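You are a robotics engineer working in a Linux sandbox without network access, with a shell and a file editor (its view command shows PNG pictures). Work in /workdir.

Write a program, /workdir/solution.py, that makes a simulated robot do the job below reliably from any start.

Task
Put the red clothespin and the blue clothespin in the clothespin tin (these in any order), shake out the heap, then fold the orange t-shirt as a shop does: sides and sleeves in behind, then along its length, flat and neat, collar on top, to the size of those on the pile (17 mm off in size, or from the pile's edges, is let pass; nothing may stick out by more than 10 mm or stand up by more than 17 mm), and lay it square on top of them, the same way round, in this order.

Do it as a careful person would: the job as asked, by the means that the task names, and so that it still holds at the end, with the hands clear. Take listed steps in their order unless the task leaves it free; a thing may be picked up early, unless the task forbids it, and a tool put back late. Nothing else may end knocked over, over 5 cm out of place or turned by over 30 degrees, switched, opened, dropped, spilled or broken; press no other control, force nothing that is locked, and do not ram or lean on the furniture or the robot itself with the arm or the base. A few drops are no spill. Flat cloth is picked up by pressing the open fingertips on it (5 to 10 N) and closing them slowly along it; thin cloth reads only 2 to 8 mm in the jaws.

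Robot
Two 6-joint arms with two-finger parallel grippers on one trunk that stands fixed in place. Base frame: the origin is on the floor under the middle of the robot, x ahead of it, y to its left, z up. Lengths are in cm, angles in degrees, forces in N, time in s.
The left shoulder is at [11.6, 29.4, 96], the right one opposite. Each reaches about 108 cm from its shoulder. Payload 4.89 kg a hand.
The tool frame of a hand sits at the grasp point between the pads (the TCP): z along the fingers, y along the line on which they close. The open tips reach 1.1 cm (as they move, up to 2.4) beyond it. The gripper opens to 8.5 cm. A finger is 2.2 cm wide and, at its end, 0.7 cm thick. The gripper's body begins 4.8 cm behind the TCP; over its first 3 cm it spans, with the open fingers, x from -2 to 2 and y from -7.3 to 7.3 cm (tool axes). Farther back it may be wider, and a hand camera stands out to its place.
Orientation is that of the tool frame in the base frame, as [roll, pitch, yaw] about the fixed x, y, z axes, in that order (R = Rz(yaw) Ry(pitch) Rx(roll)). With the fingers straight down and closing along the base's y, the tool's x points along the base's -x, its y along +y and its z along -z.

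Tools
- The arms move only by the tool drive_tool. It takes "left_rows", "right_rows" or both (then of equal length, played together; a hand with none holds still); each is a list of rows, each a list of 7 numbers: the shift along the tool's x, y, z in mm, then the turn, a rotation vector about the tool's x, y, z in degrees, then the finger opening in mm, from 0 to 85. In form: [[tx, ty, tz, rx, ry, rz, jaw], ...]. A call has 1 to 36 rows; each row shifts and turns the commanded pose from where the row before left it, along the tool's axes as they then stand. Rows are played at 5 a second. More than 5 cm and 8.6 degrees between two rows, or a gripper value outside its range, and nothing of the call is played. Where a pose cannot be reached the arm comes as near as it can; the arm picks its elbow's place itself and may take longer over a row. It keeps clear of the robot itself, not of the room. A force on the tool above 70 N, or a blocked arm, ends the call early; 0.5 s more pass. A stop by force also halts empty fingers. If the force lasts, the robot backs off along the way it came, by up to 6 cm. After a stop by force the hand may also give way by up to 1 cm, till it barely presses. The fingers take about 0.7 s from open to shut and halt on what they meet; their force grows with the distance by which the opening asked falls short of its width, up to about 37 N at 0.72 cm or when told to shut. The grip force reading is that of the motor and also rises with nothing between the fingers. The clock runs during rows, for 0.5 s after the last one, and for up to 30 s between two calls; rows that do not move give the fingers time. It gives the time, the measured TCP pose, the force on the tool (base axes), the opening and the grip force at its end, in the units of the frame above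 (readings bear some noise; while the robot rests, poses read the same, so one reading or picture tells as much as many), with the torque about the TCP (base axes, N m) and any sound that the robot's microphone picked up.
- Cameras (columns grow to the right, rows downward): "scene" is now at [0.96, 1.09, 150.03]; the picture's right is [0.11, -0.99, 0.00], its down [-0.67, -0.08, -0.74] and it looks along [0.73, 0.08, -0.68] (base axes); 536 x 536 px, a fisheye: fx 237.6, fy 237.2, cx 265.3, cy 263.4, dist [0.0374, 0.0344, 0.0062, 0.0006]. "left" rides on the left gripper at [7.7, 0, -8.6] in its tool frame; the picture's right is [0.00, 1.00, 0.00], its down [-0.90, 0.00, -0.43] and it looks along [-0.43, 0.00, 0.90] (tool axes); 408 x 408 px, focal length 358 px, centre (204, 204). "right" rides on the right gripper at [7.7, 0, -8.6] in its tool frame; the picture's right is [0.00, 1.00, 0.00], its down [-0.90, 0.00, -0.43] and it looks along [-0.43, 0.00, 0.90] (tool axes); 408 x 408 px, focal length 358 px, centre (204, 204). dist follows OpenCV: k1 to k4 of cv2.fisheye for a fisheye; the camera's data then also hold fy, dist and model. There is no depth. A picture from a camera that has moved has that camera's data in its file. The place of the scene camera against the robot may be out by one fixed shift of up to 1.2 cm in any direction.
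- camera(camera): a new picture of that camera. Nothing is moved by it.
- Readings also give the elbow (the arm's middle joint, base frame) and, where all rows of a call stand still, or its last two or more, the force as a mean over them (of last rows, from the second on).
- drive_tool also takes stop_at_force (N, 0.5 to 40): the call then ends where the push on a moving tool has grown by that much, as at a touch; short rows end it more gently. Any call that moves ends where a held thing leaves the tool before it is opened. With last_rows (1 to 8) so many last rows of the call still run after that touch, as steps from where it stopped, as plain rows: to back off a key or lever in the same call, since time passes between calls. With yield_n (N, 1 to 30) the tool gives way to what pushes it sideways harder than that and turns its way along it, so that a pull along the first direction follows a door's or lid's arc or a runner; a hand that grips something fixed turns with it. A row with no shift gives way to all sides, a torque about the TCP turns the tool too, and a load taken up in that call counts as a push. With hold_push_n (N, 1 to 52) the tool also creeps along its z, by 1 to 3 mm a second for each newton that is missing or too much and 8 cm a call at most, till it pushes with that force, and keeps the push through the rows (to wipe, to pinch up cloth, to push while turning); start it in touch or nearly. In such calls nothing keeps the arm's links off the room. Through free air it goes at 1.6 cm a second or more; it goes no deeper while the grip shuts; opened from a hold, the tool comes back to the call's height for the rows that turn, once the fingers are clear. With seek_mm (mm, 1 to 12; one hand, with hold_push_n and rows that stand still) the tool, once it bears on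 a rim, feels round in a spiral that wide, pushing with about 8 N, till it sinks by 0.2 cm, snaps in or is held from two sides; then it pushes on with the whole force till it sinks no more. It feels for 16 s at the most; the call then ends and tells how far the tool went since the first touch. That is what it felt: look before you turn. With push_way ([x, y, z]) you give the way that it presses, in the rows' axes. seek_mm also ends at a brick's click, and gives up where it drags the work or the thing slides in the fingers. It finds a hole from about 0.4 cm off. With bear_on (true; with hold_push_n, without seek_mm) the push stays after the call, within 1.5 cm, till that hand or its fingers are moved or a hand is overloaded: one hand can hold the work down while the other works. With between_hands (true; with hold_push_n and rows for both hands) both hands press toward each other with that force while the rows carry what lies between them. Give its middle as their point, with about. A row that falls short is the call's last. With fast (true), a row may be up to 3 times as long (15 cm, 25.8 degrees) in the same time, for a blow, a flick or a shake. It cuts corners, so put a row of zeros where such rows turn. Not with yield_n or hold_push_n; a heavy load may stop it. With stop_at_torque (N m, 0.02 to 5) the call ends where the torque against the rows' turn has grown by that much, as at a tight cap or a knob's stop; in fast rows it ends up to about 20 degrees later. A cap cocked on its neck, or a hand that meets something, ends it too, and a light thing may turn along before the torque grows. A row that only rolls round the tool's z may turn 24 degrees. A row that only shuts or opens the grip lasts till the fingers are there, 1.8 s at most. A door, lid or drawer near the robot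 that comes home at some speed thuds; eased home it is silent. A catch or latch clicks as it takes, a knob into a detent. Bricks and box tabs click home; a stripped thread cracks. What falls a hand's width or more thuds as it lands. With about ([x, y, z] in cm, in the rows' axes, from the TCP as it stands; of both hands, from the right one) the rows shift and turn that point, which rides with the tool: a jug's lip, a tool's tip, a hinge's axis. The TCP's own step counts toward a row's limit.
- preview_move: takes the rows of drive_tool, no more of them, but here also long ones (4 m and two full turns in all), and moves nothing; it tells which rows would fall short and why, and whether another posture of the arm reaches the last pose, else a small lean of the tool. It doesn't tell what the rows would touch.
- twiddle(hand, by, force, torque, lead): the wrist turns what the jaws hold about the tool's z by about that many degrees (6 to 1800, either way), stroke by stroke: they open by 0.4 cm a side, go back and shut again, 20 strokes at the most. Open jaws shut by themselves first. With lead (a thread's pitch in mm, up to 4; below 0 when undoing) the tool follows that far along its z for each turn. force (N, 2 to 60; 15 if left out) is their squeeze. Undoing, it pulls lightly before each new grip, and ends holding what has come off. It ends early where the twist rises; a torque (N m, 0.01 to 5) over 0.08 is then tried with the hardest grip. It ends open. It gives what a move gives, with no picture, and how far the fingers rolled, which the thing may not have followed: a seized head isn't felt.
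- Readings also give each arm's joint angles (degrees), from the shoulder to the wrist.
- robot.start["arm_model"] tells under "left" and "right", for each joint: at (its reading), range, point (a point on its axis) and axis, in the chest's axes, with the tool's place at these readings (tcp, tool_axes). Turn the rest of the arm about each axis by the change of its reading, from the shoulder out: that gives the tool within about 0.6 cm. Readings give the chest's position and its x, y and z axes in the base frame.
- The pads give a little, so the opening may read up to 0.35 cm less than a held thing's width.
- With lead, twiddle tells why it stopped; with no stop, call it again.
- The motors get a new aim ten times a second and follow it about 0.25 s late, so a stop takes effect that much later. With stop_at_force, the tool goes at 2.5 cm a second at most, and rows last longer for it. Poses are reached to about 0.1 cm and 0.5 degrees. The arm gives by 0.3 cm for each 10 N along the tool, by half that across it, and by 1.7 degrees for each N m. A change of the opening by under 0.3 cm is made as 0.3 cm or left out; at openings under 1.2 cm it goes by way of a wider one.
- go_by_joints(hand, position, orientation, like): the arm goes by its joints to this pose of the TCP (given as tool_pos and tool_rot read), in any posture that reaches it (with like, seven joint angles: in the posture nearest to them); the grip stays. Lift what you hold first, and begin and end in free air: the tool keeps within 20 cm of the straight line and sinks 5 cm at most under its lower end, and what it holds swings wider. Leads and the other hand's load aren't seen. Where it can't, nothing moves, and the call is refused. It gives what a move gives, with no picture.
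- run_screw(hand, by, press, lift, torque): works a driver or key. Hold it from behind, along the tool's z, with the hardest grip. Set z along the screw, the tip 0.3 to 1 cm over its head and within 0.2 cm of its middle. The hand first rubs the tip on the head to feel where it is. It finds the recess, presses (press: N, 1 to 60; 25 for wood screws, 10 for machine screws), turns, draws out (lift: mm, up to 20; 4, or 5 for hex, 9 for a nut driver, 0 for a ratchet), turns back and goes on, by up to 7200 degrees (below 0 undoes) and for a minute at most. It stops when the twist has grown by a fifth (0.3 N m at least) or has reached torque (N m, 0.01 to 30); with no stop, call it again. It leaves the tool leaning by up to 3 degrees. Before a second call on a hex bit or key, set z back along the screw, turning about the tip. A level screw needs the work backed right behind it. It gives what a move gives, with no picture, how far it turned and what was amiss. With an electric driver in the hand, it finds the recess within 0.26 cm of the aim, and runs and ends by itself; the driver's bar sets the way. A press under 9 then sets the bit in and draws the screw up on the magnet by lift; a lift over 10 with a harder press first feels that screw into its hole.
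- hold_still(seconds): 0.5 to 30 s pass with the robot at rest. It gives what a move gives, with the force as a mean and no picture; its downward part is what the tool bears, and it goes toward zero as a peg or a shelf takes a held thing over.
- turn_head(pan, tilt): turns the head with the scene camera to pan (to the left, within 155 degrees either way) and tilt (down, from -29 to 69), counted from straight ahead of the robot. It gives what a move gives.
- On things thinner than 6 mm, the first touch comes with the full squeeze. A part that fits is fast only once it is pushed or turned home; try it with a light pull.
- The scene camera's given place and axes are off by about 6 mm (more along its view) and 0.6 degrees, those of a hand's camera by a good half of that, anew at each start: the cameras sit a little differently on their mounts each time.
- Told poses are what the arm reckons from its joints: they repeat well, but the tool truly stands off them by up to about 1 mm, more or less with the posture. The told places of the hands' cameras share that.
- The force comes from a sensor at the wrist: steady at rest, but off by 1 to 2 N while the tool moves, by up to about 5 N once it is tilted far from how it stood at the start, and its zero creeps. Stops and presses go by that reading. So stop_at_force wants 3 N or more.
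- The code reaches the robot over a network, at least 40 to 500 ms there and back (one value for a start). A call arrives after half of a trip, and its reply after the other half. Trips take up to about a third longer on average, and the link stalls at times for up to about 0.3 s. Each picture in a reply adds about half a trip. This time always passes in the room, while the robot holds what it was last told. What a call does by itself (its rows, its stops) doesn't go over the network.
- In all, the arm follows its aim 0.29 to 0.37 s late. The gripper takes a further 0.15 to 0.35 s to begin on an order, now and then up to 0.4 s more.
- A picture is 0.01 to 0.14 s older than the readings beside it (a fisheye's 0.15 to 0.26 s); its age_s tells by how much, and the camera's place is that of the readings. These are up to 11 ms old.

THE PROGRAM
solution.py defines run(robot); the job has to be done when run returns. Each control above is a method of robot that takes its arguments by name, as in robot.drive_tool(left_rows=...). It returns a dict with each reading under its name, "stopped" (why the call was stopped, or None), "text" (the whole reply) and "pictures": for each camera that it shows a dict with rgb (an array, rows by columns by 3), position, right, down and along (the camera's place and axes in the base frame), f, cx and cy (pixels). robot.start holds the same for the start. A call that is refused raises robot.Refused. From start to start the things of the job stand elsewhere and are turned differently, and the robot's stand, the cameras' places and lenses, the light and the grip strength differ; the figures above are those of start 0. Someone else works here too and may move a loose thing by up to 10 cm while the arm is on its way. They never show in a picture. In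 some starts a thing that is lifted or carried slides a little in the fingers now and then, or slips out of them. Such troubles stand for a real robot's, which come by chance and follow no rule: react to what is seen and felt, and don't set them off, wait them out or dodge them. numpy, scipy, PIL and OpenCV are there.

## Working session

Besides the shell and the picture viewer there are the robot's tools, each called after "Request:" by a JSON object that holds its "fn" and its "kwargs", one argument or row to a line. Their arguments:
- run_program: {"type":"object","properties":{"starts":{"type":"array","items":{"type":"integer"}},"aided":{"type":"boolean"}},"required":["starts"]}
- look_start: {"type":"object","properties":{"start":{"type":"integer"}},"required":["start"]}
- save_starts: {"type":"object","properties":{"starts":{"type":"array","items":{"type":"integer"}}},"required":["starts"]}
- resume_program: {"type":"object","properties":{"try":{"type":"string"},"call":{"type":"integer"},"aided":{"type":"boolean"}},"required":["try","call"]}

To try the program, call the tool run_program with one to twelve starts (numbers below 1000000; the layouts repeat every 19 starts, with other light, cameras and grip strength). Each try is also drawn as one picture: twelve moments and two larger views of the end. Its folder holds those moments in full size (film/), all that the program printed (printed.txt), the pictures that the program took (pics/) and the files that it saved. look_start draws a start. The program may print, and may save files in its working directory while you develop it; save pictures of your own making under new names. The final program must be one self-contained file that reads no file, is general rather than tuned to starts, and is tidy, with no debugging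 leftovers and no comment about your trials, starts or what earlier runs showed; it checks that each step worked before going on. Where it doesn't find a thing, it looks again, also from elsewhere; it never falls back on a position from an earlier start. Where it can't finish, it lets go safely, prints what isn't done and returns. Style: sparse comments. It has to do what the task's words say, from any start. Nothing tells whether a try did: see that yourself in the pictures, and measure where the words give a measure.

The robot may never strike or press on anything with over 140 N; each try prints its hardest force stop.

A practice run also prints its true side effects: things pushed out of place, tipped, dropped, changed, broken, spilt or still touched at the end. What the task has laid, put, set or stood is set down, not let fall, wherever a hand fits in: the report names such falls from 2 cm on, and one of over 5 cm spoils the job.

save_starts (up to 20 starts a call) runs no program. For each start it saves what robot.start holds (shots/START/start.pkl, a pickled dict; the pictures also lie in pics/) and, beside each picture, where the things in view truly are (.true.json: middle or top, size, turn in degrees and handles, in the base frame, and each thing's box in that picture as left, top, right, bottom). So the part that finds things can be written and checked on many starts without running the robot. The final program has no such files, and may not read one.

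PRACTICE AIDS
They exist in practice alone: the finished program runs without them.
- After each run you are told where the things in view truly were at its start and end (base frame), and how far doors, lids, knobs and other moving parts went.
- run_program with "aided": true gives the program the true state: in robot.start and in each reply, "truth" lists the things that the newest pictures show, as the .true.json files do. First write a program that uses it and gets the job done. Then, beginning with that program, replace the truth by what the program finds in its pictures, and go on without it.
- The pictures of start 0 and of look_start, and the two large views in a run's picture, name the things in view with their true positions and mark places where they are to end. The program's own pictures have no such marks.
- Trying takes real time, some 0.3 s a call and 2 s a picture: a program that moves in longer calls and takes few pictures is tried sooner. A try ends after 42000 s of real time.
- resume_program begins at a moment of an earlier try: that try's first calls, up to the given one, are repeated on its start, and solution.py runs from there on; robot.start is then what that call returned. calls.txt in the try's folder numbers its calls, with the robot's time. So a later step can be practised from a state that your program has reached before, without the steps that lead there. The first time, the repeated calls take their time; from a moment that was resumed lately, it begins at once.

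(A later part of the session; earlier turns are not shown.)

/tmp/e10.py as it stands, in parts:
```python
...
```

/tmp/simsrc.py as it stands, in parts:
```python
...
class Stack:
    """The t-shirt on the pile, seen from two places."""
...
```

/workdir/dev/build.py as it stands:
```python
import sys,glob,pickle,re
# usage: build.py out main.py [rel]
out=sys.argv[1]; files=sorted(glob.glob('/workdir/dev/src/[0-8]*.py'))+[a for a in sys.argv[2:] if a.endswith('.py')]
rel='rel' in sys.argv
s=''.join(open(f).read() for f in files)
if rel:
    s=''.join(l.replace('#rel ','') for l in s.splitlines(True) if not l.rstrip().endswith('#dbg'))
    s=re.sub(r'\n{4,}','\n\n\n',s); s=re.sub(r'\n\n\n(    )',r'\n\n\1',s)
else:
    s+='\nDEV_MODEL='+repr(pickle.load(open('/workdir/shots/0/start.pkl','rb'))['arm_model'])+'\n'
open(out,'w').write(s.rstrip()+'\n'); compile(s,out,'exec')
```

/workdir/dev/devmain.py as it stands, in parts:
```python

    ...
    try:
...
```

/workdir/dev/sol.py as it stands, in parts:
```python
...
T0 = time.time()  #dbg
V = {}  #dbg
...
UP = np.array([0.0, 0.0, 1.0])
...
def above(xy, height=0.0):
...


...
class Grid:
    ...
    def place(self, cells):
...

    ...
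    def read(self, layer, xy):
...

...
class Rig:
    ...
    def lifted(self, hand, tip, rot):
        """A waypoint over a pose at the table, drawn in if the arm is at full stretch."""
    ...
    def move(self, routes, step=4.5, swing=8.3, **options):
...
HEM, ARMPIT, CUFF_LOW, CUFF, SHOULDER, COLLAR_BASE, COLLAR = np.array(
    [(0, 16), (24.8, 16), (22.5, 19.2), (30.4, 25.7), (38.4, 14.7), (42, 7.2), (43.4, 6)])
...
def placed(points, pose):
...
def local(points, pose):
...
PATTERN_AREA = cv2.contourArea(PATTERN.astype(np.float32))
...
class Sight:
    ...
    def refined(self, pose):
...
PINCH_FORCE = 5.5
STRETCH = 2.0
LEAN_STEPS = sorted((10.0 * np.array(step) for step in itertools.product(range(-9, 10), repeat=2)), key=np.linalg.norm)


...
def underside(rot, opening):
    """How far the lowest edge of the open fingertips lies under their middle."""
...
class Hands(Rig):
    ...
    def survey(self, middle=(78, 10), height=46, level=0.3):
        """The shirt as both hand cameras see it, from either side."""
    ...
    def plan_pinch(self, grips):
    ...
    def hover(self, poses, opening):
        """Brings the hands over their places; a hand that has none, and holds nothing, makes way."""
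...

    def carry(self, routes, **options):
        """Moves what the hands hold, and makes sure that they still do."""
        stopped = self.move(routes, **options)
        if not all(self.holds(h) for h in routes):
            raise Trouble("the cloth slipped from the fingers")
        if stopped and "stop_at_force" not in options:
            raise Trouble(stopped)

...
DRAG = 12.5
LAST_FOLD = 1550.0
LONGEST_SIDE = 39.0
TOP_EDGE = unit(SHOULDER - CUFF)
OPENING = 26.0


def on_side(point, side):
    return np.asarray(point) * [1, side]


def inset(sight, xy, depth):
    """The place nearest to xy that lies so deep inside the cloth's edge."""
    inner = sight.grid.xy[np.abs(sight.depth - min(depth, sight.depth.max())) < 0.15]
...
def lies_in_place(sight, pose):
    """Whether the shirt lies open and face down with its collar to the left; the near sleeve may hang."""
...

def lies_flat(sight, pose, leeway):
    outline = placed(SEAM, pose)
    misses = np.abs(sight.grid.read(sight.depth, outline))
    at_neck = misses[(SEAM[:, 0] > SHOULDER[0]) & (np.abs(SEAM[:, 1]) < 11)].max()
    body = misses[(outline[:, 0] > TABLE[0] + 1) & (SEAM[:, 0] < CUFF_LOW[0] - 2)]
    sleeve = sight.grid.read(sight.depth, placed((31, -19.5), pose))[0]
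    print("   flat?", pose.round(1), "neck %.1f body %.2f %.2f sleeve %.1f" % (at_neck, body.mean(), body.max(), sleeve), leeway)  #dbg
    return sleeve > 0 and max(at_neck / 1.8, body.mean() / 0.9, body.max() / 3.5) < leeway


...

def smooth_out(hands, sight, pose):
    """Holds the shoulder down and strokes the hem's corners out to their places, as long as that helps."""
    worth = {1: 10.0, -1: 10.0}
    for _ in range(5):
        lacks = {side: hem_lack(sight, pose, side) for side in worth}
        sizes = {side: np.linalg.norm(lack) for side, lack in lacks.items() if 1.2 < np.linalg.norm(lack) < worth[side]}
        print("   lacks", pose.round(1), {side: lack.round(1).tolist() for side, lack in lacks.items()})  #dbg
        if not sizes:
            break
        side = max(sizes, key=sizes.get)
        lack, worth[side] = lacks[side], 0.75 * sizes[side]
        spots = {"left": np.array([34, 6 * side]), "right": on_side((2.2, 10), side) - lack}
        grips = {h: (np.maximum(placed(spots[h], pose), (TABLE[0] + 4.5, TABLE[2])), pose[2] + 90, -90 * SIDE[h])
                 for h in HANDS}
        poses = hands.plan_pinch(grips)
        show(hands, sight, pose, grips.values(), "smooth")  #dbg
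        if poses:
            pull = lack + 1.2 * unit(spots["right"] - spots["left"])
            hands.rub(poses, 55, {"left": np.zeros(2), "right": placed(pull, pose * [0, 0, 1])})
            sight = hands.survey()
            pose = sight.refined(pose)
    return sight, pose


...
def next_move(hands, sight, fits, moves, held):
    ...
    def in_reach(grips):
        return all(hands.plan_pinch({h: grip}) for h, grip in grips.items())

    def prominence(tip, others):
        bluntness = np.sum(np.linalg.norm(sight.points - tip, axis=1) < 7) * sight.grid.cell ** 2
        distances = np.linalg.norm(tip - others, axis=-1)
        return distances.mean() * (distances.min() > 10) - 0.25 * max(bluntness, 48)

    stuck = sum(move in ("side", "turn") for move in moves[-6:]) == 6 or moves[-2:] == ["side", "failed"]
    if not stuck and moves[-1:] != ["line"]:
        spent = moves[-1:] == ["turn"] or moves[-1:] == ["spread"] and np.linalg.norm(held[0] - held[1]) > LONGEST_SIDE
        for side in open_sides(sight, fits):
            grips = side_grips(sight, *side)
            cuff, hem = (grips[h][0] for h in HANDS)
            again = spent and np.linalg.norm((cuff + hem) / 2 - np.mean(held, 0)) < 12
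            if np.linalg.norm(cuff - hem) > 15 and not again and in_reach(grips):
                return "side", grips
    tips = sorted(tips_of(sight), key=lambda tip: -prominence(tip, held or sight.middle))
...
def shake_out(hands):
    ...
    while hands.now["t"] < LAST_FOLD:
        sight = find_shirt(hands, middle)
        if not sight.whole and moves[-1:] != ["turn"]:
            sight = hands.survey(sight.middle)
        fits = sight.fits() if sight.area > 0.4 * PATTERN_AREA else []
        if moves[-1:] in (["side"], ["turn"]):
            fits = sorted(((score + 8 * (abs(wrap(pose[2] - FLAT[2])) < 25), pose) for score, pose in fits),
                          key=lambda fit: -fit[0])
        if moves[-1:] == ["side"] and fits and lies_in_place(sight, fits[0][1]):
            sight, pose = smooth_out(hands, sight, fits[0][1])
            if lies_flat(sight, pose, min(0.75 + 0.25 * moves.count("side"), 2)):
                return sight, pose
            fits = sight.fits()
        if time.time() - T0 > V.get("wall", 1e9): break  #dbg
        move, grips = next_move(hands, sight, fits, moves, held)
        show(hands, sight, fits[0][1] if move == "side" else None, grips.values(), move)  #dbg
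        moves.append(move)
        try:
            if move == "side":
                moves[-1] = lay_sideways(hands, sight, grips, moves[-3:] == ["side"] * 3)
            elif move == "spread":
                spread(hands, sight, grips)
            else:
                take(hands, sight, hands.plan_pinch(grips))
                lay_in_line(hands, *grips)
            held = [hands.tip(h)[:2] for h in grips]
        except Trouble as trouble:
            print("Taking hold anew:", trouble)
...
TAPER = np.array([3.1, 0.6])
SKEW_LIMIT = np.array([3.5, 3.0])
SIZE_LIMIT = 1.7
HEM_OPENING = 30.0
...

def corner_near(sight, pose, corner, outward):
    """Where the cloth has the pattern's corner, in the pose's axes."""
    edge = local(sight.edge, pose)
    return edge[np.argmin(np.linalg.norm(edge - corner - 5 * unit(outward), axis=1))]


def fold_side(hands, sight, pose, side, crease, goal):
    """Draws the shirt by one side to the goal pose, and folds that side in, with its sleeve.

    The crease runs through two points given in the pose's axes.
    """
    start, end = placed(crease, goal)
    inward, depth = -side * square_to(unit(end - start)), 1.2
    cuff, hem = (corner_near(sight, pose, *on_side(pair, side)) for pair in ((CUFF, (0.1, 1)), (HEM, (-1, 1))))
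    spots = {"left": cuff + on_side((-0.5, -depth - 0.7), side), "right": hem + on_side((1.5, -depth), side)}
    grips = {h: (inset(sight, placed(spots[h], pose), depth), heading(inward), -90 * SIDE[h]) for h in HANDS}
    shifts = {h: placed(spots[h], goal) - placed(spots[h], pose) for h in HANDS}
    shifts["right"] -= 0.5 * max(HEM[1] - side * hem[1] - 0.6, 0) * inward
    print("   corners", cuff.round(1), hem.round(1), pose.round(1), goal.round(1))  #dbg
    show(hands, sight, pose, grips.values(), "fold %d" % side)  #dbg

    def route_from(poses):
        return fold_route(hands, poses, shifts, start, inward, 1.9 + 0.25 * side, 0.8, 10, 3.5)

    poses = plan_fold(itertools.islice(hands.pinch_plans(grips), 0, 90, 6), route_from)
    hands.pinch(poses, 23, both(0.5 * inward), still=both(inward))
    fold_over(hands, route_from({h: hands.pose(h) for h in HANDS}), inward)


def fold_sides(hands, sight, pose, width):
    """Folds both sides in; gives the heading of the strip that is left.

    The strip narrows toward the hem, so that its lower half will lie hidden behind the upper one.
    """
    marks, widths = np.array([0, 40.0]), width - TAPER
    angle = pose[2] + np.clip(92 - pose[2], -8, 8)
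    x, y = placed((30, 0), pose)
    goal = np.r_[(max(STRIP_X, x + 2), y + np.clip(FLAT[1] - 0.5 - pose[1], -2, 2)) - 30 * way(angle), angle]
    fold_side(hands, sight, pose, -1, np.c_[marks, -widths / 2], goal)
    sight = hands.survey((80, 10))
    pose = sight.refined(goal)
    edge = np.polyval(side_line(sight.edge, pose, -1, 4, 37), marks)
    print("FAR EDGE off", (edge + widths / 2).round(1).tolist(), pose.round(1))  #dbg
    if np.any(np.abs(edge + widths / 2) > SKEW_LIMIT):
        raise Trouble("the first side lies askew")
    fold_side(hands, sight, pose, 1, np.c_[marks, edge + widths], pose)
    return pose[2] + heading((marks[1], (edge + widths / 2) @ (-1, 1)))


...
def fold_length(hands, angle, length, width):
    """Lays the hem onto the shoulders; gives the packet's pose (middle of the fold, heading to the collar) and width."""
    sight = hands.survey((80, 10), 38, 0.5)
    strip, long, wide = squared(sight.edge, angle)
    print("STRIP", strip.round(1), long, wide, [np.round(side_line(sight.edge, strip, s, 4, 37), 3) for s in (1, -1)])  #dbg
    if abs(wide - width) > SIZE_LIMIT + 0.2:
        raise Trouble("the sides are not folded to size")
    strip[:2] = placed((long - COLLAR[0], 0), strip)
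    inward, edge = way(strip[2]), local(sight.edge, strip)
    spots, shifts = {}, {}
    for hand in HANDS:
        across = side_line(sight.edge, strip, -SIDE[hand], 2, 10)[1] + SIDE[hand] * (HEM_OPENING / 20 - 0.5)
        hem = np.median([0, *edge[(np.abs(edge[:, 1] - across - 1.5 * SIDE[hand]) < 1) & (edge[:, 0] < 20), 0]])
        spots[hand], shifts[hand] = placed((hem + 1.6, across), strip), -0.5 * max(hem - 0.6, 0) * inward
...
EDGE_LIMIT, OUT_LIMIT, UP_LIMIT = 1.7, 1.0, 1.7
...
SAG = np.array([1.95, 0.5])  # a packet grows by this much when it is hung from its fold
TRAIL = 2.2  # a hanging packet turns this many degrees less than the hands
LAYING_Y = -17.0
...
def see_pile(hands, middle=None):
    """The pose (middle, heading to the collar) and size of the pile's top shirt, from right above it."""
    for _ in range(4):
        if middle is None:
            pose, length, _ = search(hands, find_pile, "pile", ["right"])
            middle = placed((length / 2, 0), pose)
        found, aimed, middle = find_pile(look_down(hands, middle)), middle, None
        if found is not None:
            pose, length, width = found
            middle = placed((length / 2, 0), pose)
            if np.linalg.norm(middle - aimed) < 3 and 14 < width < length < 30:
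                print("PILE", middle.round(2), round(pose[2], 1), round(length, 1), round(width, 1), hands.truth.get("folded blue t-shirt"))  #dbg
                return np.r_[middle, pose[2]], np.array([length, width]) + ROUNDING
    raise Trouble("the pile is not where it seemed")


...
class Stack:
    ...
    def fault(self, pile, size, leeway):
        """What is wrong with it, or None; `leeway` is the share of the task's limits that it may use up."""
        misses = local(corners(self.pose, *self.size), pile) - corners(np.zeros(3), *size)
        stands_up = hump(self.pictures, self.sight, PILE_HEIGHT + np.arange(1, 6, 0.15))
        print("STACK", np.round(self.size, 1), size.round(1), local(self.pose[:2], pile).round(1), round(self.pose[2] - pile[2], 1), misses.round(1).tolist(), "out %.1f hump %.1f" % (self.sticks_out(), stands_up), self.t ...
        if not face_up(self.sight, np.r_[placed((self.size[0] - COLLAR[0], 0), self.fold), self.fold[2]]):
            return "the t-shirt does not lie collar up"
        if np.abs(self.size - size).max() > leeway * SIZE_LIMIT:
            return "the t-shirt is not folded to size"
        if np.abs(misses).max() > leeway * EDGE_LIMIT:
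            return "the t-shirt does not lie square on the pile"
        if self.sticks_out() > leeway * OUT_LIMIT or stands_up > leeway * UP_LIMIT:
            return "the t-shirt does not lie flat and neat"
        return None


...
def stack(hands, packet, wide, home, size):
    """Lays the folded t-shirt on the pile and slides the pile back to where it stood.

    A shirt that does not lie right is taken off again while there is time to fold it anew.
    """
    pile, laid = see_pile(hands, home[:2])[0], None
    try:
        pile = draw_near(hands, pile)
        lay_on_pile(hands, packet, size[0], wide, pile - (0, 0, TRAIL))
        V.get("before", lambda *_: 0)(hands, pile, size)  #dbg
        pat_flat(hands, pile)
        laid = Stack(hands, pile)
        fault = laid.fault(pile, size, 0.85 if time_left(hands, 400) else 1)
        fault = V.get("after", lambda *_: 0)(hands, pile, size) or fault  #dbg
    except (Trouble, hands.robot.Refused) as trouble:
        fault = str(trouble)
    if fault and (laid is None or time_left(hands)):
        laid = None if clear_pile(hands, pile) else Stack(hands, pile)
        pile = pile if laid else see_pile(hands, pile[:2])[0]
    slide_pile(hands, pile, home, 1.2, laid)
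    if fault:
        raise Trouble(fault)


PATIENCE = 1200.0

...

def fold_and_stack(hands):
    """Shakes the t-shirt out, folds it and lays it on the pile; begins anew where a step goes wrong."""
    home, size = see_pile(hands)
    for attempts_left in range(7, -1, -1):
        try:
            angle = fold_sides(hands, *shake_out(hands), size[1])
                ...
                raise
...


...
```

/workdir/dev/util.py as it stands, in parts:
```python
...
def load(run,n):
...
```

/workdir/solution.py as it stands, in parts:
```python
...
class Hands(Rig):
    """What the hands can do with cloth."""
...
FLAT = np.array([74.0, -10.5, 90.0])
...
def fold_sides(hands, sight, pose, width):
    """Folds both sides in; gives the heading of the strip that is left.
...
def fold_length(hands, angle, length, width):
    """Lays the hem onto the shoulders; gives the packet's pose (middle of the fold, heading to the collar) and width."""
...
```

```bash
cd /workdir/dev; python3 - <<'E'
import re
def sub(f,a,b):
    s=open('src/'+f).read(); assert s.count(a)==1,(f,a,s.count(a)); open('src/'+f,'w').write(s.replace(a,b))

# comb
sub('30_hands.py','''    def carry(self, routes, **options):''','''    def comb(self, hand, rot, start, end):
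        """Draws the fingertips along just over flat cloth, which turns back a corner that lies on top of it."""
        first, last = (above(xy, underside(rot, COMB_OPENING) + 0.5) for xy in (start, end))
        self.hover({hand: (first, rot)}, COMB_OPENING)
        self.move({hand: [(first + 1.5 * UP,), (first,), (first,), (last,), self.lifted(hand, last, rot)]}, step=1.6)

    def carry(self, routes, **options):''')
sub('30_hands.py','''STRETCH = 2.0
''','''STRETCH = 2.0
COMB_OPENING = 20.0
''')
s=open('src/50_fold.py').read()
cn=s[s.index('def corner_near'):s.index('def fold_side(')]
sub('50_fold.py',cn,'')
sub('40_unfold.py','def lies_flat(sight, pose, leeway):',cn+'''def cuff_lack(sight, pose):
    """How far the far sleeve's corner falls short of its place."""
    return CUFF[1] + corner_near(sight, pose, on_side(CUFF, -1), (0.1, -1))[1]


def lies_flat(sight, pose, leeway):''')
sub('40_unfold.py','''body.max() / 3.5) < leeway''','''body.max() / 3.5, cuff_lack(sight, pose) / 1.8) < leeway''')
sub('40_unfold.py','''sleeve %.1f" % (at_neck, body.mean(), body.max(), sleeve), leeway)''','''sleeve %.1f cuff %.1f" % (at_neck, body.mean(), body.max(), sleeve, cuff_lack(sight, pose)), leeway)''')
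sub('40_unfold.py','''def smooth_out(hands, sight, pose):
''','''def comb_sleeve(hands, sight, pose):
    """Strokes the far sleeve outward while its corner lies turned back."""
    for along in (30.5, 28):
        start, end = placed([(along, -16), (along - 0.5, -28)], pose)
        poses = hands.plan_pinch({"left": (end, pose[2])})
        print("   cuff lack", cuff_lack(sight, pose).round(1), bool(poses))  #dbg
        if cuff_lack(sight, pose) < 1.4 or not poses:
            break
        hands.comb("left", poses["left"][1], start, end)
        sight = hands.survey()
        pose = sight.refined(pose)
    return sight, pose


def smooth_out(hands, sight, pose):
''')
sub('40_unfold.py','''        if moves[-1:] == ["side"] and fits and lies_in_place(sight, fits[0][1]):
            sight, pose = smooth_out(hands, sight, fits[0][1])
            if lies_flat(sight, pose, min(0.75 + 0.25 * moves.count("side"), 2)):
                return sight, pose
            fits = sight.fits()
''','''        in_place = moves[-1:] == ["side"] and bool(fits) and lies_in_place(sight, fits[0][1])
        if in_place:
            sight, pose = smooth_out(hands, *comb_sleeve(hands, sight, fits[0][1]))
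            if lies_flat(sight, pose, min(0.9 + 0.1 * moves.count("side"), 1.5) + 0.5 * (not time_left(hands))):
                return sight, pose
            fits = sight.fits()
''')
sub('40_unfold.py','''grips, moves[-3:] == ["side"] * 3)''','''grips, in_place or moves[-3:] == ["side"] * 3)''')
sub('40_unfold.py','''    stuck = sum(move in ("side", "turn") for move in moves[-6:]) == 6 or moves[-2:] == ["side", "failed"]
''','''    tries = 6 if sight.area < 0.8 * PATTERN_AREA else 10
    stuck = sum(move in ("side", "turn") for move in moves[-tries:]) == tries or moves[-2:] == ["side", "failed"]
''')
sub('40_unfold.py','LAST_FOLD = 1550.0\n','')
sub('40_unfold.py','''OPENING = 26.0

''','''OPENING = 26.0
FUSSY, PATIENT, LAST_FOLD = 1300.0, 1700.0, 2100.0  # seconds until the limits widen, and until no new fold is begun


def time_left(hands, until=PATIENT):
    if time.time() - T0 > V.get("retry_wall", 1e9): return False  #dbg
    return hands.now["t"] < until

''')
s=open('src/70_run.py').read(); sub('70_run.py',s[s.index('PATIENCE ='):s.index('def fold_and_stack')],'')
sub('50_fold.py','SKEW_LIMIT = np.array([3.5, 3.0])\n','')
sub('50_fold.py','''> SKEW_LIMIT):''','''> ((3.2, 1.7) if time_left(hands, FUSSY) else (3.5, 3.0))):''')
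sub('50_fold.py','''> SIZE_LIMIT + 0.2:''','''> (1.25 if time_left(hands, FUSSY) else SIZE_LIMIT + 0.2):''')
sub('60_stack.py','''0.85 if time_left(hands, 400) else 1''','''0.85 if time_left(hands, FUSSY) else 1''')
sub('60_stack.py','''TRAIL = 2.2 ''','''SLANT = 0.9  # the sides of the pile's shirts run this many degrees off their middle line
TRAIL = 1.3 ''')
sub('60_stack.py','''return np.r_[middle, pose[2]], np.array''','''return np.r_[middle, pose[2] - SLANT], np.array''')
sub('60_stack.py','''        if np.abs(self.size - size).max() > leeway''','''        if abs(np.median(local(self.sight.ink, self.fold)[:, 1])) > leeway * EDGE_LIMIT:
            return "the collar is not in the middle"
        if np.abs(self.size - size).max() > leeway''')
E
grep -n "time_left\|PATIEN\|LAST_FOLD" src/*.py; python3 build.py sol.py; cd /workdir/runs; for k in 62 65 64 59; do echo $k; awk -v k=$k '{t[NR]=$0} END{}' 013_start$k/calls.txt; done; grep -n "" 013_start62/calls.txt | awk '$2>318 && $2<345'; echo; awk '$2>340 && $2<365' 013_start65/calls.txt; echo;  awk '$2>425 && $2<440' 013_start64/calls.txt
```

```text
src/40_unfold.py:8:FUSSY, PATIENT, LAST_FOLD = 1300.0, 1700.0, 2100.0  # seconds until the limits widen, and until no new fold is begun
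src/40_unfold.py:11:def time_left(hands, until=PATIENT):
src/40_unfold.py:375:    while hands.now["t"] < LAST_FOLD:
src/40_unfold.py:386:            if lies_flat(sight, pose, min(0.9 + 0.1 * moves.count("side"), 1.5) + 0.5 * (not time_left(hands))):
src/50_fold.py:84:    if np.any(np.abs(edge + widths / 2) > ((3.2, 1.7) if time_left(hands, FUSSY) else (3.5, 3.0))):
src/50_fold.py:112:    if abs(wide - width) > (1.25 if time_left(hands, FUSSY) else SIZE_LIMIT + 0.2):
src/60_stack.py:252:        fault = laid.fault(pile, size, 0.85 if time_left(hands, FUSSY) else 1)
src/60_stack.py:256:    if fault and (laid is None or time_left(hands)):
src/70_run.py:11:            if not attempts_left or not time_left(hands):
62
65
64
59
147:147 321.0 s drive_tool
148:148 321.1 s camera
149:149 323.9 s drive_tool
150:150 327.7 s drive_tool
151:151 327.8 s camera
152:152 327.9 s camera
153:153 332.0 s drive_tool
154:154 333.5 s drive_tool
155:155 336.4 s drive_tool
156:156 341.3 s drive_tool
157:157 343.8 s drive_tool

135 340.3 s camera
136 343.7 s drive_tool
137 348.6 s drive_tool
138 349.0 s camera
139 349.7 s camera
140 354.2 s drive_tool
141 356.1 s drive_tool
142 359.5 s drive_tool
143 364.2 s drive_tool

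185 425.9 s drive_tool
186 426.0 s camera
187 428.9 s drive_tool
188 432.7 s drive_tool
189 432.8 s camera
190 432.9 s camera
191 437.7 s drive_tool
192 439.2 s drive_tool
```

```bash
cd /workdir; python3 - <<'E'
import pickle,numpy as np
cal={}
for k,t in ((62,327.7),(65,348.6),(64,432.7),(59,442),(65,772)):
    m,g=pickle.load(open('runs/013_start%d/cal.pkl'%k,'rb'))
    cal[t]=({h:np.round(v,5).tolist() for h,v in m.items()},{h:np.round(v,4).tolist() for h,v in g.items()})
open('dev/e10.py','w').write('''

CAL = %r


def experiment(robot, k):
    hands = Hands(robot)
    m, g = CAL[min(CAL, key=lambda t: abs(t - robot.start["t"]))]
    hands.mount.update({h: np.array(v) for h, v in m.items()}); hands.gains.update({h: np.array(v) for h, v in g.items()})
    sight = hands.survey()
    pose = sight.refined(sight.refined(FLAT + [1, 0, 2]))
    lies_flat(sight, pose, 1)
    sight, pose = smooth_out(hands, *comb_sleeve(hands, sight, pose))
    print("READY", lies_flat(sight, pose, 1))
    angle = fold_sides(hands, sight, pose, 18.35)
    fold_length(hands, angle, 20.95, 18.35)
'''%cal)
E
grep -n "gains" dev/src/05_calib.py; python3 dev/build.py solution.py dev/e10.py dev/devmain.py
```

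```text
6:def colour_gains(pictures):
67:    rig.gains = {camera: colour_gains(taken) for camera, taken in pictures.items()}
68:    print("gains", rig.gains)  #dbg
```

Request:
{"fn": "resume_program", "kwargs": {
  "try": "013_start62",
  "call": 150
}}

```text
start 62: the program ran to its end; ended at 420 s after 47 calls; force stops 0; side effects: none; picture: runs/014_start62/film.png
truly, at the start (base frame, cm): red clothespin middle [67.6, 41.4, 74.7], turned -91.0 degrees; blue clothespin middle [71.8, 37.8, 74.7], turned -87.0 degrees; orange t-shirt middle [85.4, 2.5, 76.8], its own corners (two of the hem, then the upper outer ends) [[83.9, 8.9, 74.2], [77.7, 2.2, 74.2], [76.8, -1.7, 74.1], [90.5, 10.3, 74.1]], the middle of its top edge [88.3, -7.2, 74.2], 20% lying open
truly, at the end (base frame, cm): red clothespin middle [87.8, 46.9, 75.1], turned -90.0 degrees; blue clothespin middle [90.6, 46.5, 75.1], turned -91.0 degrees; orange t-shirt middle [83.4, 20.2, 75.6], its own corners (two of the hem, then the upper outer ends) [[86.8, 23.3, 78.4], [81.7, 28.0, 77.9], [86.2, 21.2, 75.1], [81.1, 21.7, 76.0]], the middle of its top edge [82.9, 30.9, 74.2], 25% lying open; clothespin tin middle [89.1, 46.4, 76.5], turned -83.0 degrees
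```

```bash
cd /workdir/runs/014_start62; ls; grep -v "drive\|jaws\|shot" log.txt | cut -c1-250; grep "drive" log.txt | head -14 | cut -c1-200; python3 - <<'E'
import cv2,glob,numpy as np
ims=[cv2.imread(f) for f in sorted(glob.glob('top_*.png'))]
ims=[i[:315,:400] for i in ims]; ims+=[ims[0]*0]*(-len(ims)%4)
cv2.imwrite('/tmp/o.png',np.vstack([np.hstack(ims[i:i+4]) for i in range(0,len(ims),4)]))
E
```

```text
calls.txt
film
film.png
log.txt
pics
printed.txt
shot_000_left.pkl
shot_001_right.pkl
shot_002_left.pkl
shot_003_right.pkl
shot_004_left.pkl
shot_005_right.pkl
shot_006_left.pkl
shot_007_right.pkl
shot_008_left.pkl
shot_009_right.pkl
shot_010_left.pkl
shot_011_right.pkl
shot_012_left.pkl
shot_013_right.pkl
shot_014_left.pkl
shot_015_right.pkl
shot_016_left.pkl
shot_017_left.pkl
shot_018_left.pkl
shot_019_right.pkl
shot_020_left.pkl
shot_021_right.pkl
solution.py
top_002.png
top_004.png
top_008.png
top_012.png
top_022.png
SIGHT 2 1355 True 
   flat? [ 76.3 -12.5  94.5] neck 1.1 body 0.37 1.46 sleeve 3.2 cuff 2.1 1
   cuff lack 2.1 True
SIGHT 4 1374 True 
   cuff lack -0.5 True
   lacks [ 76.2 -12.5  94.3] {1: [-0.1, 0.3], -1: [-0.2, -0.3]}
   flat? [ 76.2 -12.5  94.3] neck 1.0 body 0.39 1.57 sleeve 4.6 cuff -0.5 1
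READY True
   corners [ 31.2 -26.2] [  0.  -14.7] [ 76.2 -12.5  94.3] [ 85.  -11.1  92. ]
SIGHT 4 1374 True fold -1
FOLD {'left': [([107.4, 19.8, 75.6], [36.0, -23.0], -75), ([103.2, 19.8, 81.1], [21.0, -20.0], -75), ([93.1, 19.8, 84.0], [21.0, -12.0], -75), ([83.0, 19.7, 81.1], [31.0, -3.0], -75), ([78.8, 19.7, 75.6], [35.0, 0.0], -75), ([75.3, 19.7, 75.2], [35.0
SIGHT 8 1096 True 
FAR EDGE off [-0.8, -0.0] [ 84.3 -11.3  90.7]
   corners [31.3 25.2] [-0.1 14.2] [ 84.3 -11.3  90.7] [ 84.3 -11.3  90.7]
SIGHT 8 1096 True fold 1
FOLD {'left': [([61.5, 19.3, 75.2], [-0.0, 0.0], -86), ([65.5, 19.6, 81.1], [-5.0, -0.0], -86), ([75.1, 20.2, 84.0], [-18.0, -1.0], -86), ([84.7, 20.8, 81.1], [-20.0, -12.0], -86), ([88.7, 21.0, 76.2], [-15.0, -12.0], -86), ([92.1, 21.2, 75.8], [-5.0
SIGHT 12 708 True 
STRIP [ 84.4 -11.7  91.9] 43.17838199763293 17.714618981374144 [array([0.025, 7.915]), array([-0.024, -8.007])]
   hem left 0.7 -6.9
   hem right 0.7 6.8
SIGHT 12 708 True length
MISSED ['left']
FOLD {'left': [([89.6, -9.0, 76.1], [2.0, -48.0], 92), ([89.4, -4.3, 83.1], [-8.0, -46.0], 92), ([89.0, 7.1, 86.9], [-9.0, -52.0], 92), ([88.6, 18.5, 83.1], [-9.0, -57.0], 92), ([88.5, 23.2, 77.0], [-9.0, -45.0], 92), ([88.4, 24.7, 76.6], [-9.0, -35.
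SIGHT 22 334 True 
SIGHT 22 334 True packet 20.4 x 18.4
PACKET [84.  11.2 93.6] [ 9.2 -8.9]
[328.7|5143]   drive1  left [70.09, 30.76, 119.95] [-179.9, 0.0, 89.9] F [0.1, 0.2, 0.0] w 8.51 0.1
[328.7|5143]   drive1  right [69.99, -10.63, 119.95] [179.9, -0.1, -90.0] F [0.5, 0.3, 0.0] w 8.48 0.1
[332.3|5150]   drive12  left [89.79, 19.16, 82.03] [-179.9, 23.9, -175.3] F [-0.3, -0.6, -0.8] w 2.05 0.1
[332.3|5150]   drive12  right [55.84, -43.98, 103.98] [-180.0, 0.1, -90.0] F [1.5, 0.4, 0.3] w 8.48 0.1
[336.8|5200]   drive19  left [101.86, 19.55, 82.07] [180.0, 23.9, -175.2] F [0.0, -0.2, -0.5] w 2.05 0.1
[340.3|5204]   drive12  left [69.91, 30.82, 119.83] [179.6, 0.2, 89.8] F [0.3, 0.3, 0.2] w 8.51 0.1
[340.3|5204]   drive12  right [70.18, -10.75, 120.2] [-179.8, 0.2, -90.0] F [0.2, -0.1, -0.1] w 8.48 0.0
[344.5|5211]   drive12  left [98.27, 19.11, 81.85] [180.0, 23.7, 105.0] F [0.0, 1.0, 0.4] w 2.24 0.1
[344.5|5211]   drive12  right [89.94, -10.12, 81.99] [179.8, 0.2, -90.0] F [-0.1, 0.1, -0.1] w 2.27 0.1
[346.1|5228]   drive4  left [98.5, 19.07, 74.63] [179.9, 24.2, 105.1] F [0.0, 0.1, 2.5] w 2.27 0.1
[346.1|5228]   drive4  right [90.05, -10.02, 74.22] [-180.0, -0.3, -90.0] F [-0.2, 0.3, 4.7] w 2.3 0.5
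[348.9|5315]   drive5  left [97.41, 18.82, 74.62] [-180.0, 24.3, 105.2] F [1.5, 0.8, 4.7] w 0.19 27.5
[348.9|5315]   drive5  right [89.0, -9.97, 74.25] [-179.5, -0.3, -90.0] F [2.0, 0.6, 5.6] w 0.29 27.5
[354.1|5468]   drive21  left [78.71, 19.6, 75.68] [146.4, 8.4, 102.9] F [-0.2, -1.0, -0.3] w 0.19 27.4
```

View /tmp/o.png

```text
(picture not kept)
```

```bash
cd /workdir/runs/014_start62; grep -n "drive\|shot\|MISS" log.txt | sed -n '/37[89]\./,$p' | cut -c1-170; python3 - <<'E'
import cv2,glob,numpy as np,pickle
fs=sorted(glob.glob('shot_0*.pkl'))[12:]
ims=[]
for f in fs:
    d=pickle.load(open(f,'rb')); im=np.ascontiguousarray(d['data']['rgb'][...,::-1]); cv2.putText(im,f[5:-4],(4,16),0,.6,(0,255,255),2); ims.append(cv2.resize(im,(330,330)))
ims+=[ims[0]*0]*(-len(ims)%5)
cv2.imwrite('/tmp/o.png',np.vstack([np.hstack(ims[i:i+5]) for i in range(0,len(ims),5)]))
E
```

```text
(no output)
```

View /tmp/o.png

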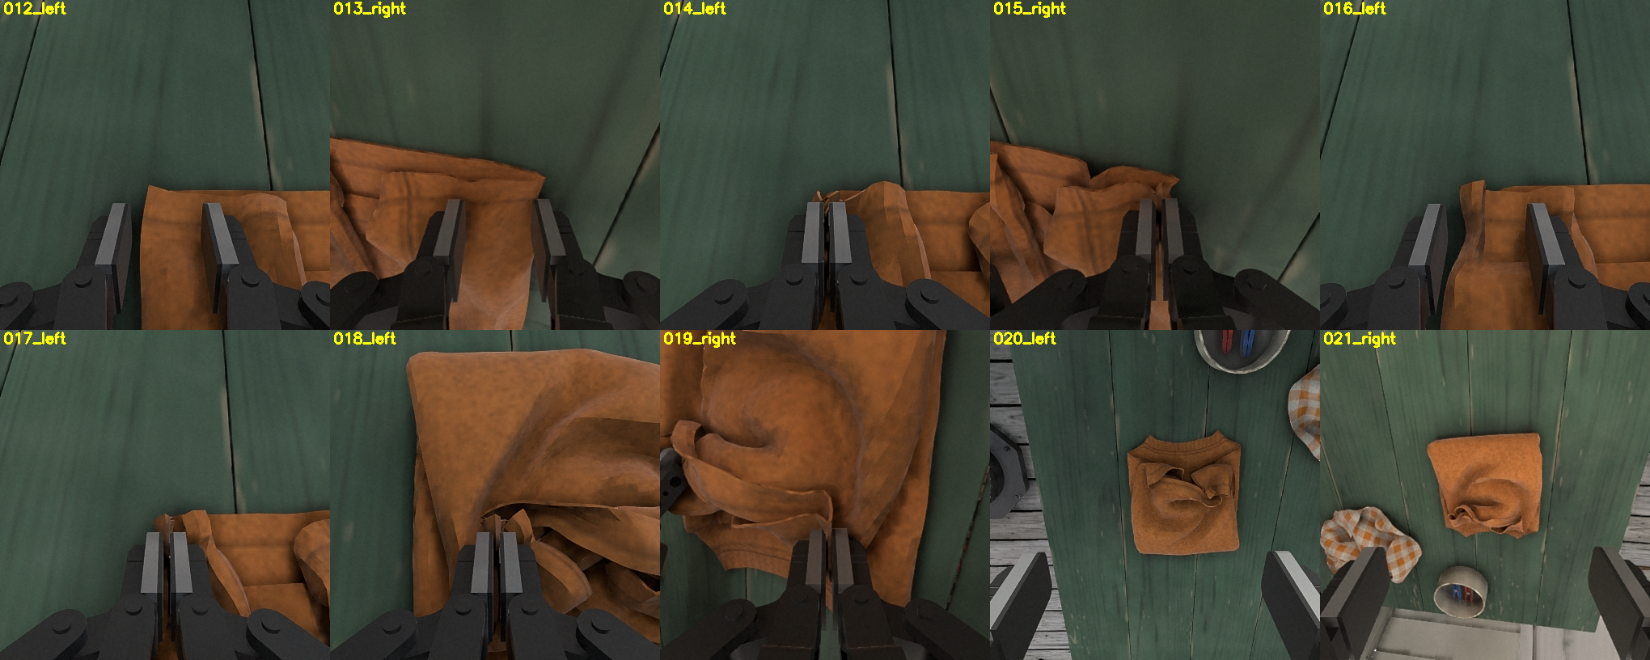

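```bash
cd /workdir/dev; python3 build.py /workdir/solution.py rel; python3 /tmp/lint.py /workdir/solution.py; cat simrel.py | head -30; cat e9.py; (timeout 560 python3 simrel.py e9.py "state='ready',bend=.9,kc=.12,ky=.15,th=.38" 2 6; tail -n 8 /tmp/m/start2/log.txt /tmp/m/start6/log.txt) 2>&1 | cut -c1-200
```

```text
longest [120, 121, 121, 121, 121, 122, 122, 124, 124, 124, 124, 124] 0
# sim.py exp.py state seeds...   runs experiment(robot,k) in the stand-in on two cores
import sys,os,time,glob,shutil,traceback
os.environ['OMP_NUM_THREADS']=os.environ['OPENBLAS_NUM_THREADS']='1'
sys.path.insert(0,'/workdir/dev'); os.system('python3 /workdir/dev/build.py /tmp/rel.py rel')
from world import *
from multiprocessing import Pool
src=open('/tmp/rel.py').read()+open(sys.argv[1]).read(); open('/tmp/simsrc.py','w').write(src); OUTD=os.environ.get('OUT','/tmp/m')
def one(k):
    G={}; exec(compile(src,'/tmp/simsrc.py','exec'),G); d=OUTD+'/start%d'%k; shutil.rmtree(d,ignore_errors=True); os.makedirs(d); os.chdir(d); sys.stdout=open('log.txt','w',buffering=1); t=time.time()
    w=World(k,**eval('dict(%s)'%sys.argv[2])); w.film=bool(os.environ.get('FILM'))
    try: r=G['experiment'](w,k)
    except Exception as e: traceback.print_exc(file=sys.stdout); r='EXC '+repr(e)+' @'+'>'.join(f.name for f in traceback.extract_tb(e.__traceback__)[2:])
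    np.save('end.npy',w.c.pos); cv2.imwrite('end.png',w.view(eye=w.c.pos.mean(0)+[-22,-10,42],at=w.c.pos.mean(0),size=400,f=1.0)[...,::-1])
    if w.film and w.frames:
        F=w.frames[::max(1,-(-len(w.frames)//48))]; ims=[cv2.putText(w.view(P,a,size=240,**eval(os.environ.get("VIEW","{}"))),'%.1f'%t,(3,12),0,.4,(255,255,0)) for t,P,a in F]; ims+=[ims[0]*0]*(-len(ims)%8)
        cv2.imwrite('film.png',np.vstack([np.hstack(ims[i:i+8]) for i in range(0,len(ims),8)])[...,::-1])
    print(k,'t%.0f busy%.0f real%.0f grips%d'%(w.t,w.busy,time.time()-t,w.grips),r,str(w.notes)[:300],file=sys.stderr)
with Pool(2) as p: p.map(one,[int(a) for a in sys.argv[3:]],1)
import pickle as _p
whole_job = run
def experiment(robot, k):
    robot.start.setdefault('arm_model', _p.load(open('/workdir/shots/0/start.pkl','rb'))['arm_model'])
    globals().update(PATIENCE=330, LAST_FOLD=480, SIZE_LIMIT=6, EDGE_LIMIT=6, SKEW_LIMIT=6)
    if k % 2: globals()['lies_flat'] = lambda *a: True
    else:
        real = shake_out
        def quick(h):
            globals()['shake_out'] = real
            s = h.survey(); return smooth_out(h, s, s.fits()[0][1])
        globals()['shake_out'] = quick
    whole_job(robot)
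    return robot.pile
2 t495 busy192 real113 grips26 (array([ 75.81488486, -34.60176817]), -87.0) []
6 t499 busy199 real118 grips26 (array([ 87.16340681, -29.86015124]), -83.0) []
==> /tmp/m/start2/log.txt <==
GRAB right [[16, 1], [16, 7]]
Beginning the t-shirt anew: the t-shirt did not come to lie open
Beginning the t-shirt anew: the t-shirt did not come to lie open
Beginning the t-shirt anew: the t-shirt did not come to lie open
Beginning the t-shirt anew: the t-shirt did not come to lie open
Beginning the t-shirt anew: the t-shirt did not come to lie open
Beginning the t-shirt anew: the t-shirt did not come to lie open
Not done: folding the t-shirt onto the pile (the t-shirt did not come to lie open)

==> /tmp/m/start6/log.txt <==
GRAB right [[-16, 4]]
Beginning the t-shirt anew: the t-shirt did not come to lie open
Beginning the t-shirt anew: the t-shirt did not come to lie open
Beginning the t-shirt anew: the t-shirt did not come to lie open
Beginning the t-shirt anew: the t-shirt did not come to lie open
Beginning the t-shirt anew: the t-shirt did not come to lie open
Beginning the t-shirt anew: the t-shirt did not come to lie open
Not done: folding the t-shirt onto the pile (the t-shirt did not come to lie open)
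```

```bash
cd /workdir/dev; grep -v GRAB /tmp/m/start2/log.txt | head -4; grep -v GRAB /tmp/m/start6/log.txt | head -4; cat > e9.py <<'E'
import pickle as _p
whole_job = run
def experiment(robot, k):
    robot.start.setdefault('arm_model', _p.load(open('/workdir/shots/0/start.pkl','rb'))['arm_model'])
    globals().update(FUSSY=0, LAST_FOLD=480, SIZE_LIMIT=6, EDGE_LIMIT=6); time_left.__defaults__ = (330,)
    real, lack, line = shake_out, cuff_lack, side_line
    def quick(h):
        globals()['shake_out'] = real
        s = h.survey(); globals()['cuff_lack'] = lambda *a: 2.0
        s, p = comb_sleeve(h, s, s.fits()[0][1]); globals()['cuff_lack'] = lack
        print('flat', lies_flat(s, p, 1), lack(s, p))
        return smooth_out(h, s, p)
    globals()['shake_out'] = quick
    fault = Stack.fault
    def loud(*a):
        r = fault(*a); print('fault', r); return r
    Stack.fault = loud
    whole_job(robot)
    return robot.pile
E
(timeout 560 python3 simrel.py e9.py "state='ready',bend=.9,kc=.12,ky=.15,th=.38" 2 6; for k in 2 6; do echo == $k; grep -v GRAB /tmp/m/start$k/log.txt | head -12; done) 2>&1 | cut -c1-200
```

```text
Beginning the t-shirt anew: the t-shirt does not lie flat and neat
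Beginning the t-shirt anew: the t-shirt did not come to lie open
Beginning the t-shirt anew: the t-shirt did not come to lie open
Beginning the t-shirt anew: the t-shirt did not come to lie open
Beginning the t-shirt anew: the t-shirt does not lie flat and neat
Beginning the t-shirt anew: the t-shirt did not come to lie open
Beginning the t-shirt anew: the t-shirt did not come to lie open
Beginning the t-shirt anew: the t-shirt did not come to lie open
6 t493 busy171 real95 grips23 (array([ 87.16080795, -29.86124547]), -83.0) []
2 t489 busy182 real102 grips25 (array([ 75.81078066, -34.60404908]), -87.0) []
== 2
flat True 0.3637541977908789
fault the t-shirt does not lie flat and neat
Beginning the t-shirt anew: the t-shirt does not lie flat and neat
Not done: folding the t-shirt onto the pile (the t-shirt did not come to lie open)
== 6
flat True 0.36886157907840555
fault the t-shirt does not lie flat and neat
Beginning the t-shirt anew: the t-shirt does not lie flat and neat
Not done: folding the t-shirt onto the pile (the t-shirt did not come to lie open)
```

```bash
cd /workdir; python3 dev/build.py solution.py rel; python3 /tmp/lint.py solution.py; python3 dev/build.py dev/sol.py; cp solution.py dev/rel_015.py; rm -rf dev/src_015; cp -r dev/src dev/src_015; md5sum solution.py; diff dev/rel_013.py solution.py
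```

```text
longest [120, 121, 121, 121, 121, 122, 122, 124, 124, 124, 124, 124] 0
7797831a04f5b225f4dad92f1d63b413  solution.py
784a785
> COMB_OPENING = 20.0
962a964,969
>     def comb(self, hand, rot, start, end):
>         """Draws the fingertips along just over flat cloth, which turns back a corner that lies on top of it."""
>         first, last = (above(xy, underside(rot, COMB_OPENING) + 0.5) for xy in (start, end))
>         self.hover({hand: (first, rot)}, COMB_OPENING)
>         self.move({hand: [(first + 1.5 * UP,), (first,), (first,), (last,), self.lifted(hand, last, rot)]}, step=1.6)
> 
987d993
< LAST_FOLD = 1550.0
990a997,1001
> FUSSY, PATIENT, LAST_FOLD = 1300.0, 1700.0, 2100.0  # seconds until the limits widen, and until no new fold is begun
> 
> 
> def time_left(hands, until=PATIENT):
>     return hands.now["t"] < until
1191a1203,1213
> def corner_near(sight, pose, corner, outward):
>     """Where the cloth has the pattern's corner, in the pose's axes."""
>     edge = local(sight.edge, pose)
>     return edge[np.argmin(np.linalg.norm(edge - corner - 5 * unit(outward), axis=1))]
> 
> 
> def cuff_lack(sight, pose):
>     """How far the far sleeve's corner falls short of its place."""
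>     return CUFF[1] + corner_near(sight, pose, on_side(CUFF, -1), (0.1, -1))[1]
> 
> 
1198c1220
<     return sleeve > 0 and max(at_neck / 1.8, body.mean() / 0.9, body.max() / 3.5) < leeway
---
>     return sleeve > 0 and max(at_neck / 1.8, body.mean() / 0.9, body.max() / 3.5, cuff_lack(sight, pose) / 1.8) < leeway
1209a1232,1244
> def comb_sleeve(hands, sight, pose):
>     """Strokes the far sleeve outward while its corner lies turned back."""
>     for along in (30.5, 28):
>         start, end = placed([(along, -16), (along - 0.5, -28)], pose)
>         poses = hands.plan_pinch({"left": (end, pose[2])})
>         if cuff_lack(sight, pose) < 1.4 or not poses:
>             break
>         hands.comb("left", poses["left"][1], start, end)
>         sight = hands.survey()
>         pose = sight.refined(pose)
>     return sight, pose
> 
> 
1284c1319,1320
<     stuck = sum(move in ("side", "turn") for move in moves[-6:]) == 6 or moves[-2:] == ["side", "failed"]
---
>     tries = 6 if sight.area < 0.8 * PATTERN_AREA else 10
>     stuck = sum(move in ("side", "turn") for move in moves[-tries:]) == tries or moves[-2:] == ["side", "failed"]
1326,1328c1362,1365
<         if moves[-1:] == ["side"] and fits and lies_in_place(sight, fits[0][1]):
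<             sight, pose = smooth_out(hands, sight, fits[0][1])
<             if lies_flat(sight, pose, min(0.75 + 0.25 * moves.count("side"), 2)):
---
>         in_place = moves[-1:] == ["side"] and bool(fits) and lies_in_place(sight, fits[0][1])
>         if in_place:
>             sight, pose = smooth_out(hands, *comb_sleeve(hands, sight, fits[0][1]))
>             if lies_flat(sight, pose, min(0.9 + 0.1 * moves.count("side"), 1.5) + 0.5 * (not time_left(hands))):
1335c1372
<                 moves[-1] = lay_sideways(hands, sight, grips, moves[-3:] == ["side"] * 3)
---
>                 moves[-1] = lay_sideways(hands, sight, grips, in_place or moves[-3:] == ["side"] * 3)
1353d1389
< SKEW_LIMIT = np.array([3.5, 3.0])
1394,1399d1429
< def corner_near(sight, pose, corner, outward):
<     """Where the cloth has the pattern's corner, in the pose's axes."""
<     edge = local(sight.edge, pose)
<     return edge[np.argmin(np.linalg.norm(edge - corner - 5 * unit(outward), axis=1))]
< 
< 
1434c1464
<     if np.any(np.abs(edge + widths / 2) > SKEW_LIMIT):
---
>     if np.any(np.abs(edge + widths / 2) > ((3.2, 1.7) if time_left(hands, FUSSY) else (3.5, 3.0))):
1461c1491
<     if abs(wide - width) > SIZE_LIMIT + 0.2:
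---
>     if abs(wide - width) > (1.25 if time_left(hands, FUSSY) else SIZE_LIMIT + 0.2):
1490c1520,1521
< TRAIL = 2.2  # a hanging packet turns this many degrees less than the hands
---
> SLANT = 0.9  # the sides of the pile's shirts run this many degrees off their middle line
> TRAIL = 1.3  # a hanging packet turns this many degrees less than the hands
1520c1551
<                 return np.r_[middle, pose[2]], np.array([length, width]) + ROUNDING
---
>                 return np.r_[middle, pose[2] - SLANT], np.array([length, width]) + ROUNDING
1646a1678,1679
>         if abs(np.median(local(self.sight.ink, self.fold)[:, 1])) > leeway * EDGE_LIMIT:
>             return "the collar is not in the middle"
1720c1753
<         fault = laid.fault(pile, size, 0.85 if time_left(hands, 400) else 1)
---
>         fault = laid.fault(pile, size, 0.85 if time_left(hands, FUSSY) else 1)
1729,1735d1761
< 
< 
< PATIENCE = 1200.0
< 
< 
< def time_left(hands, spare=0):
<     return hands.now["t"] < PATIENCE - spare
```

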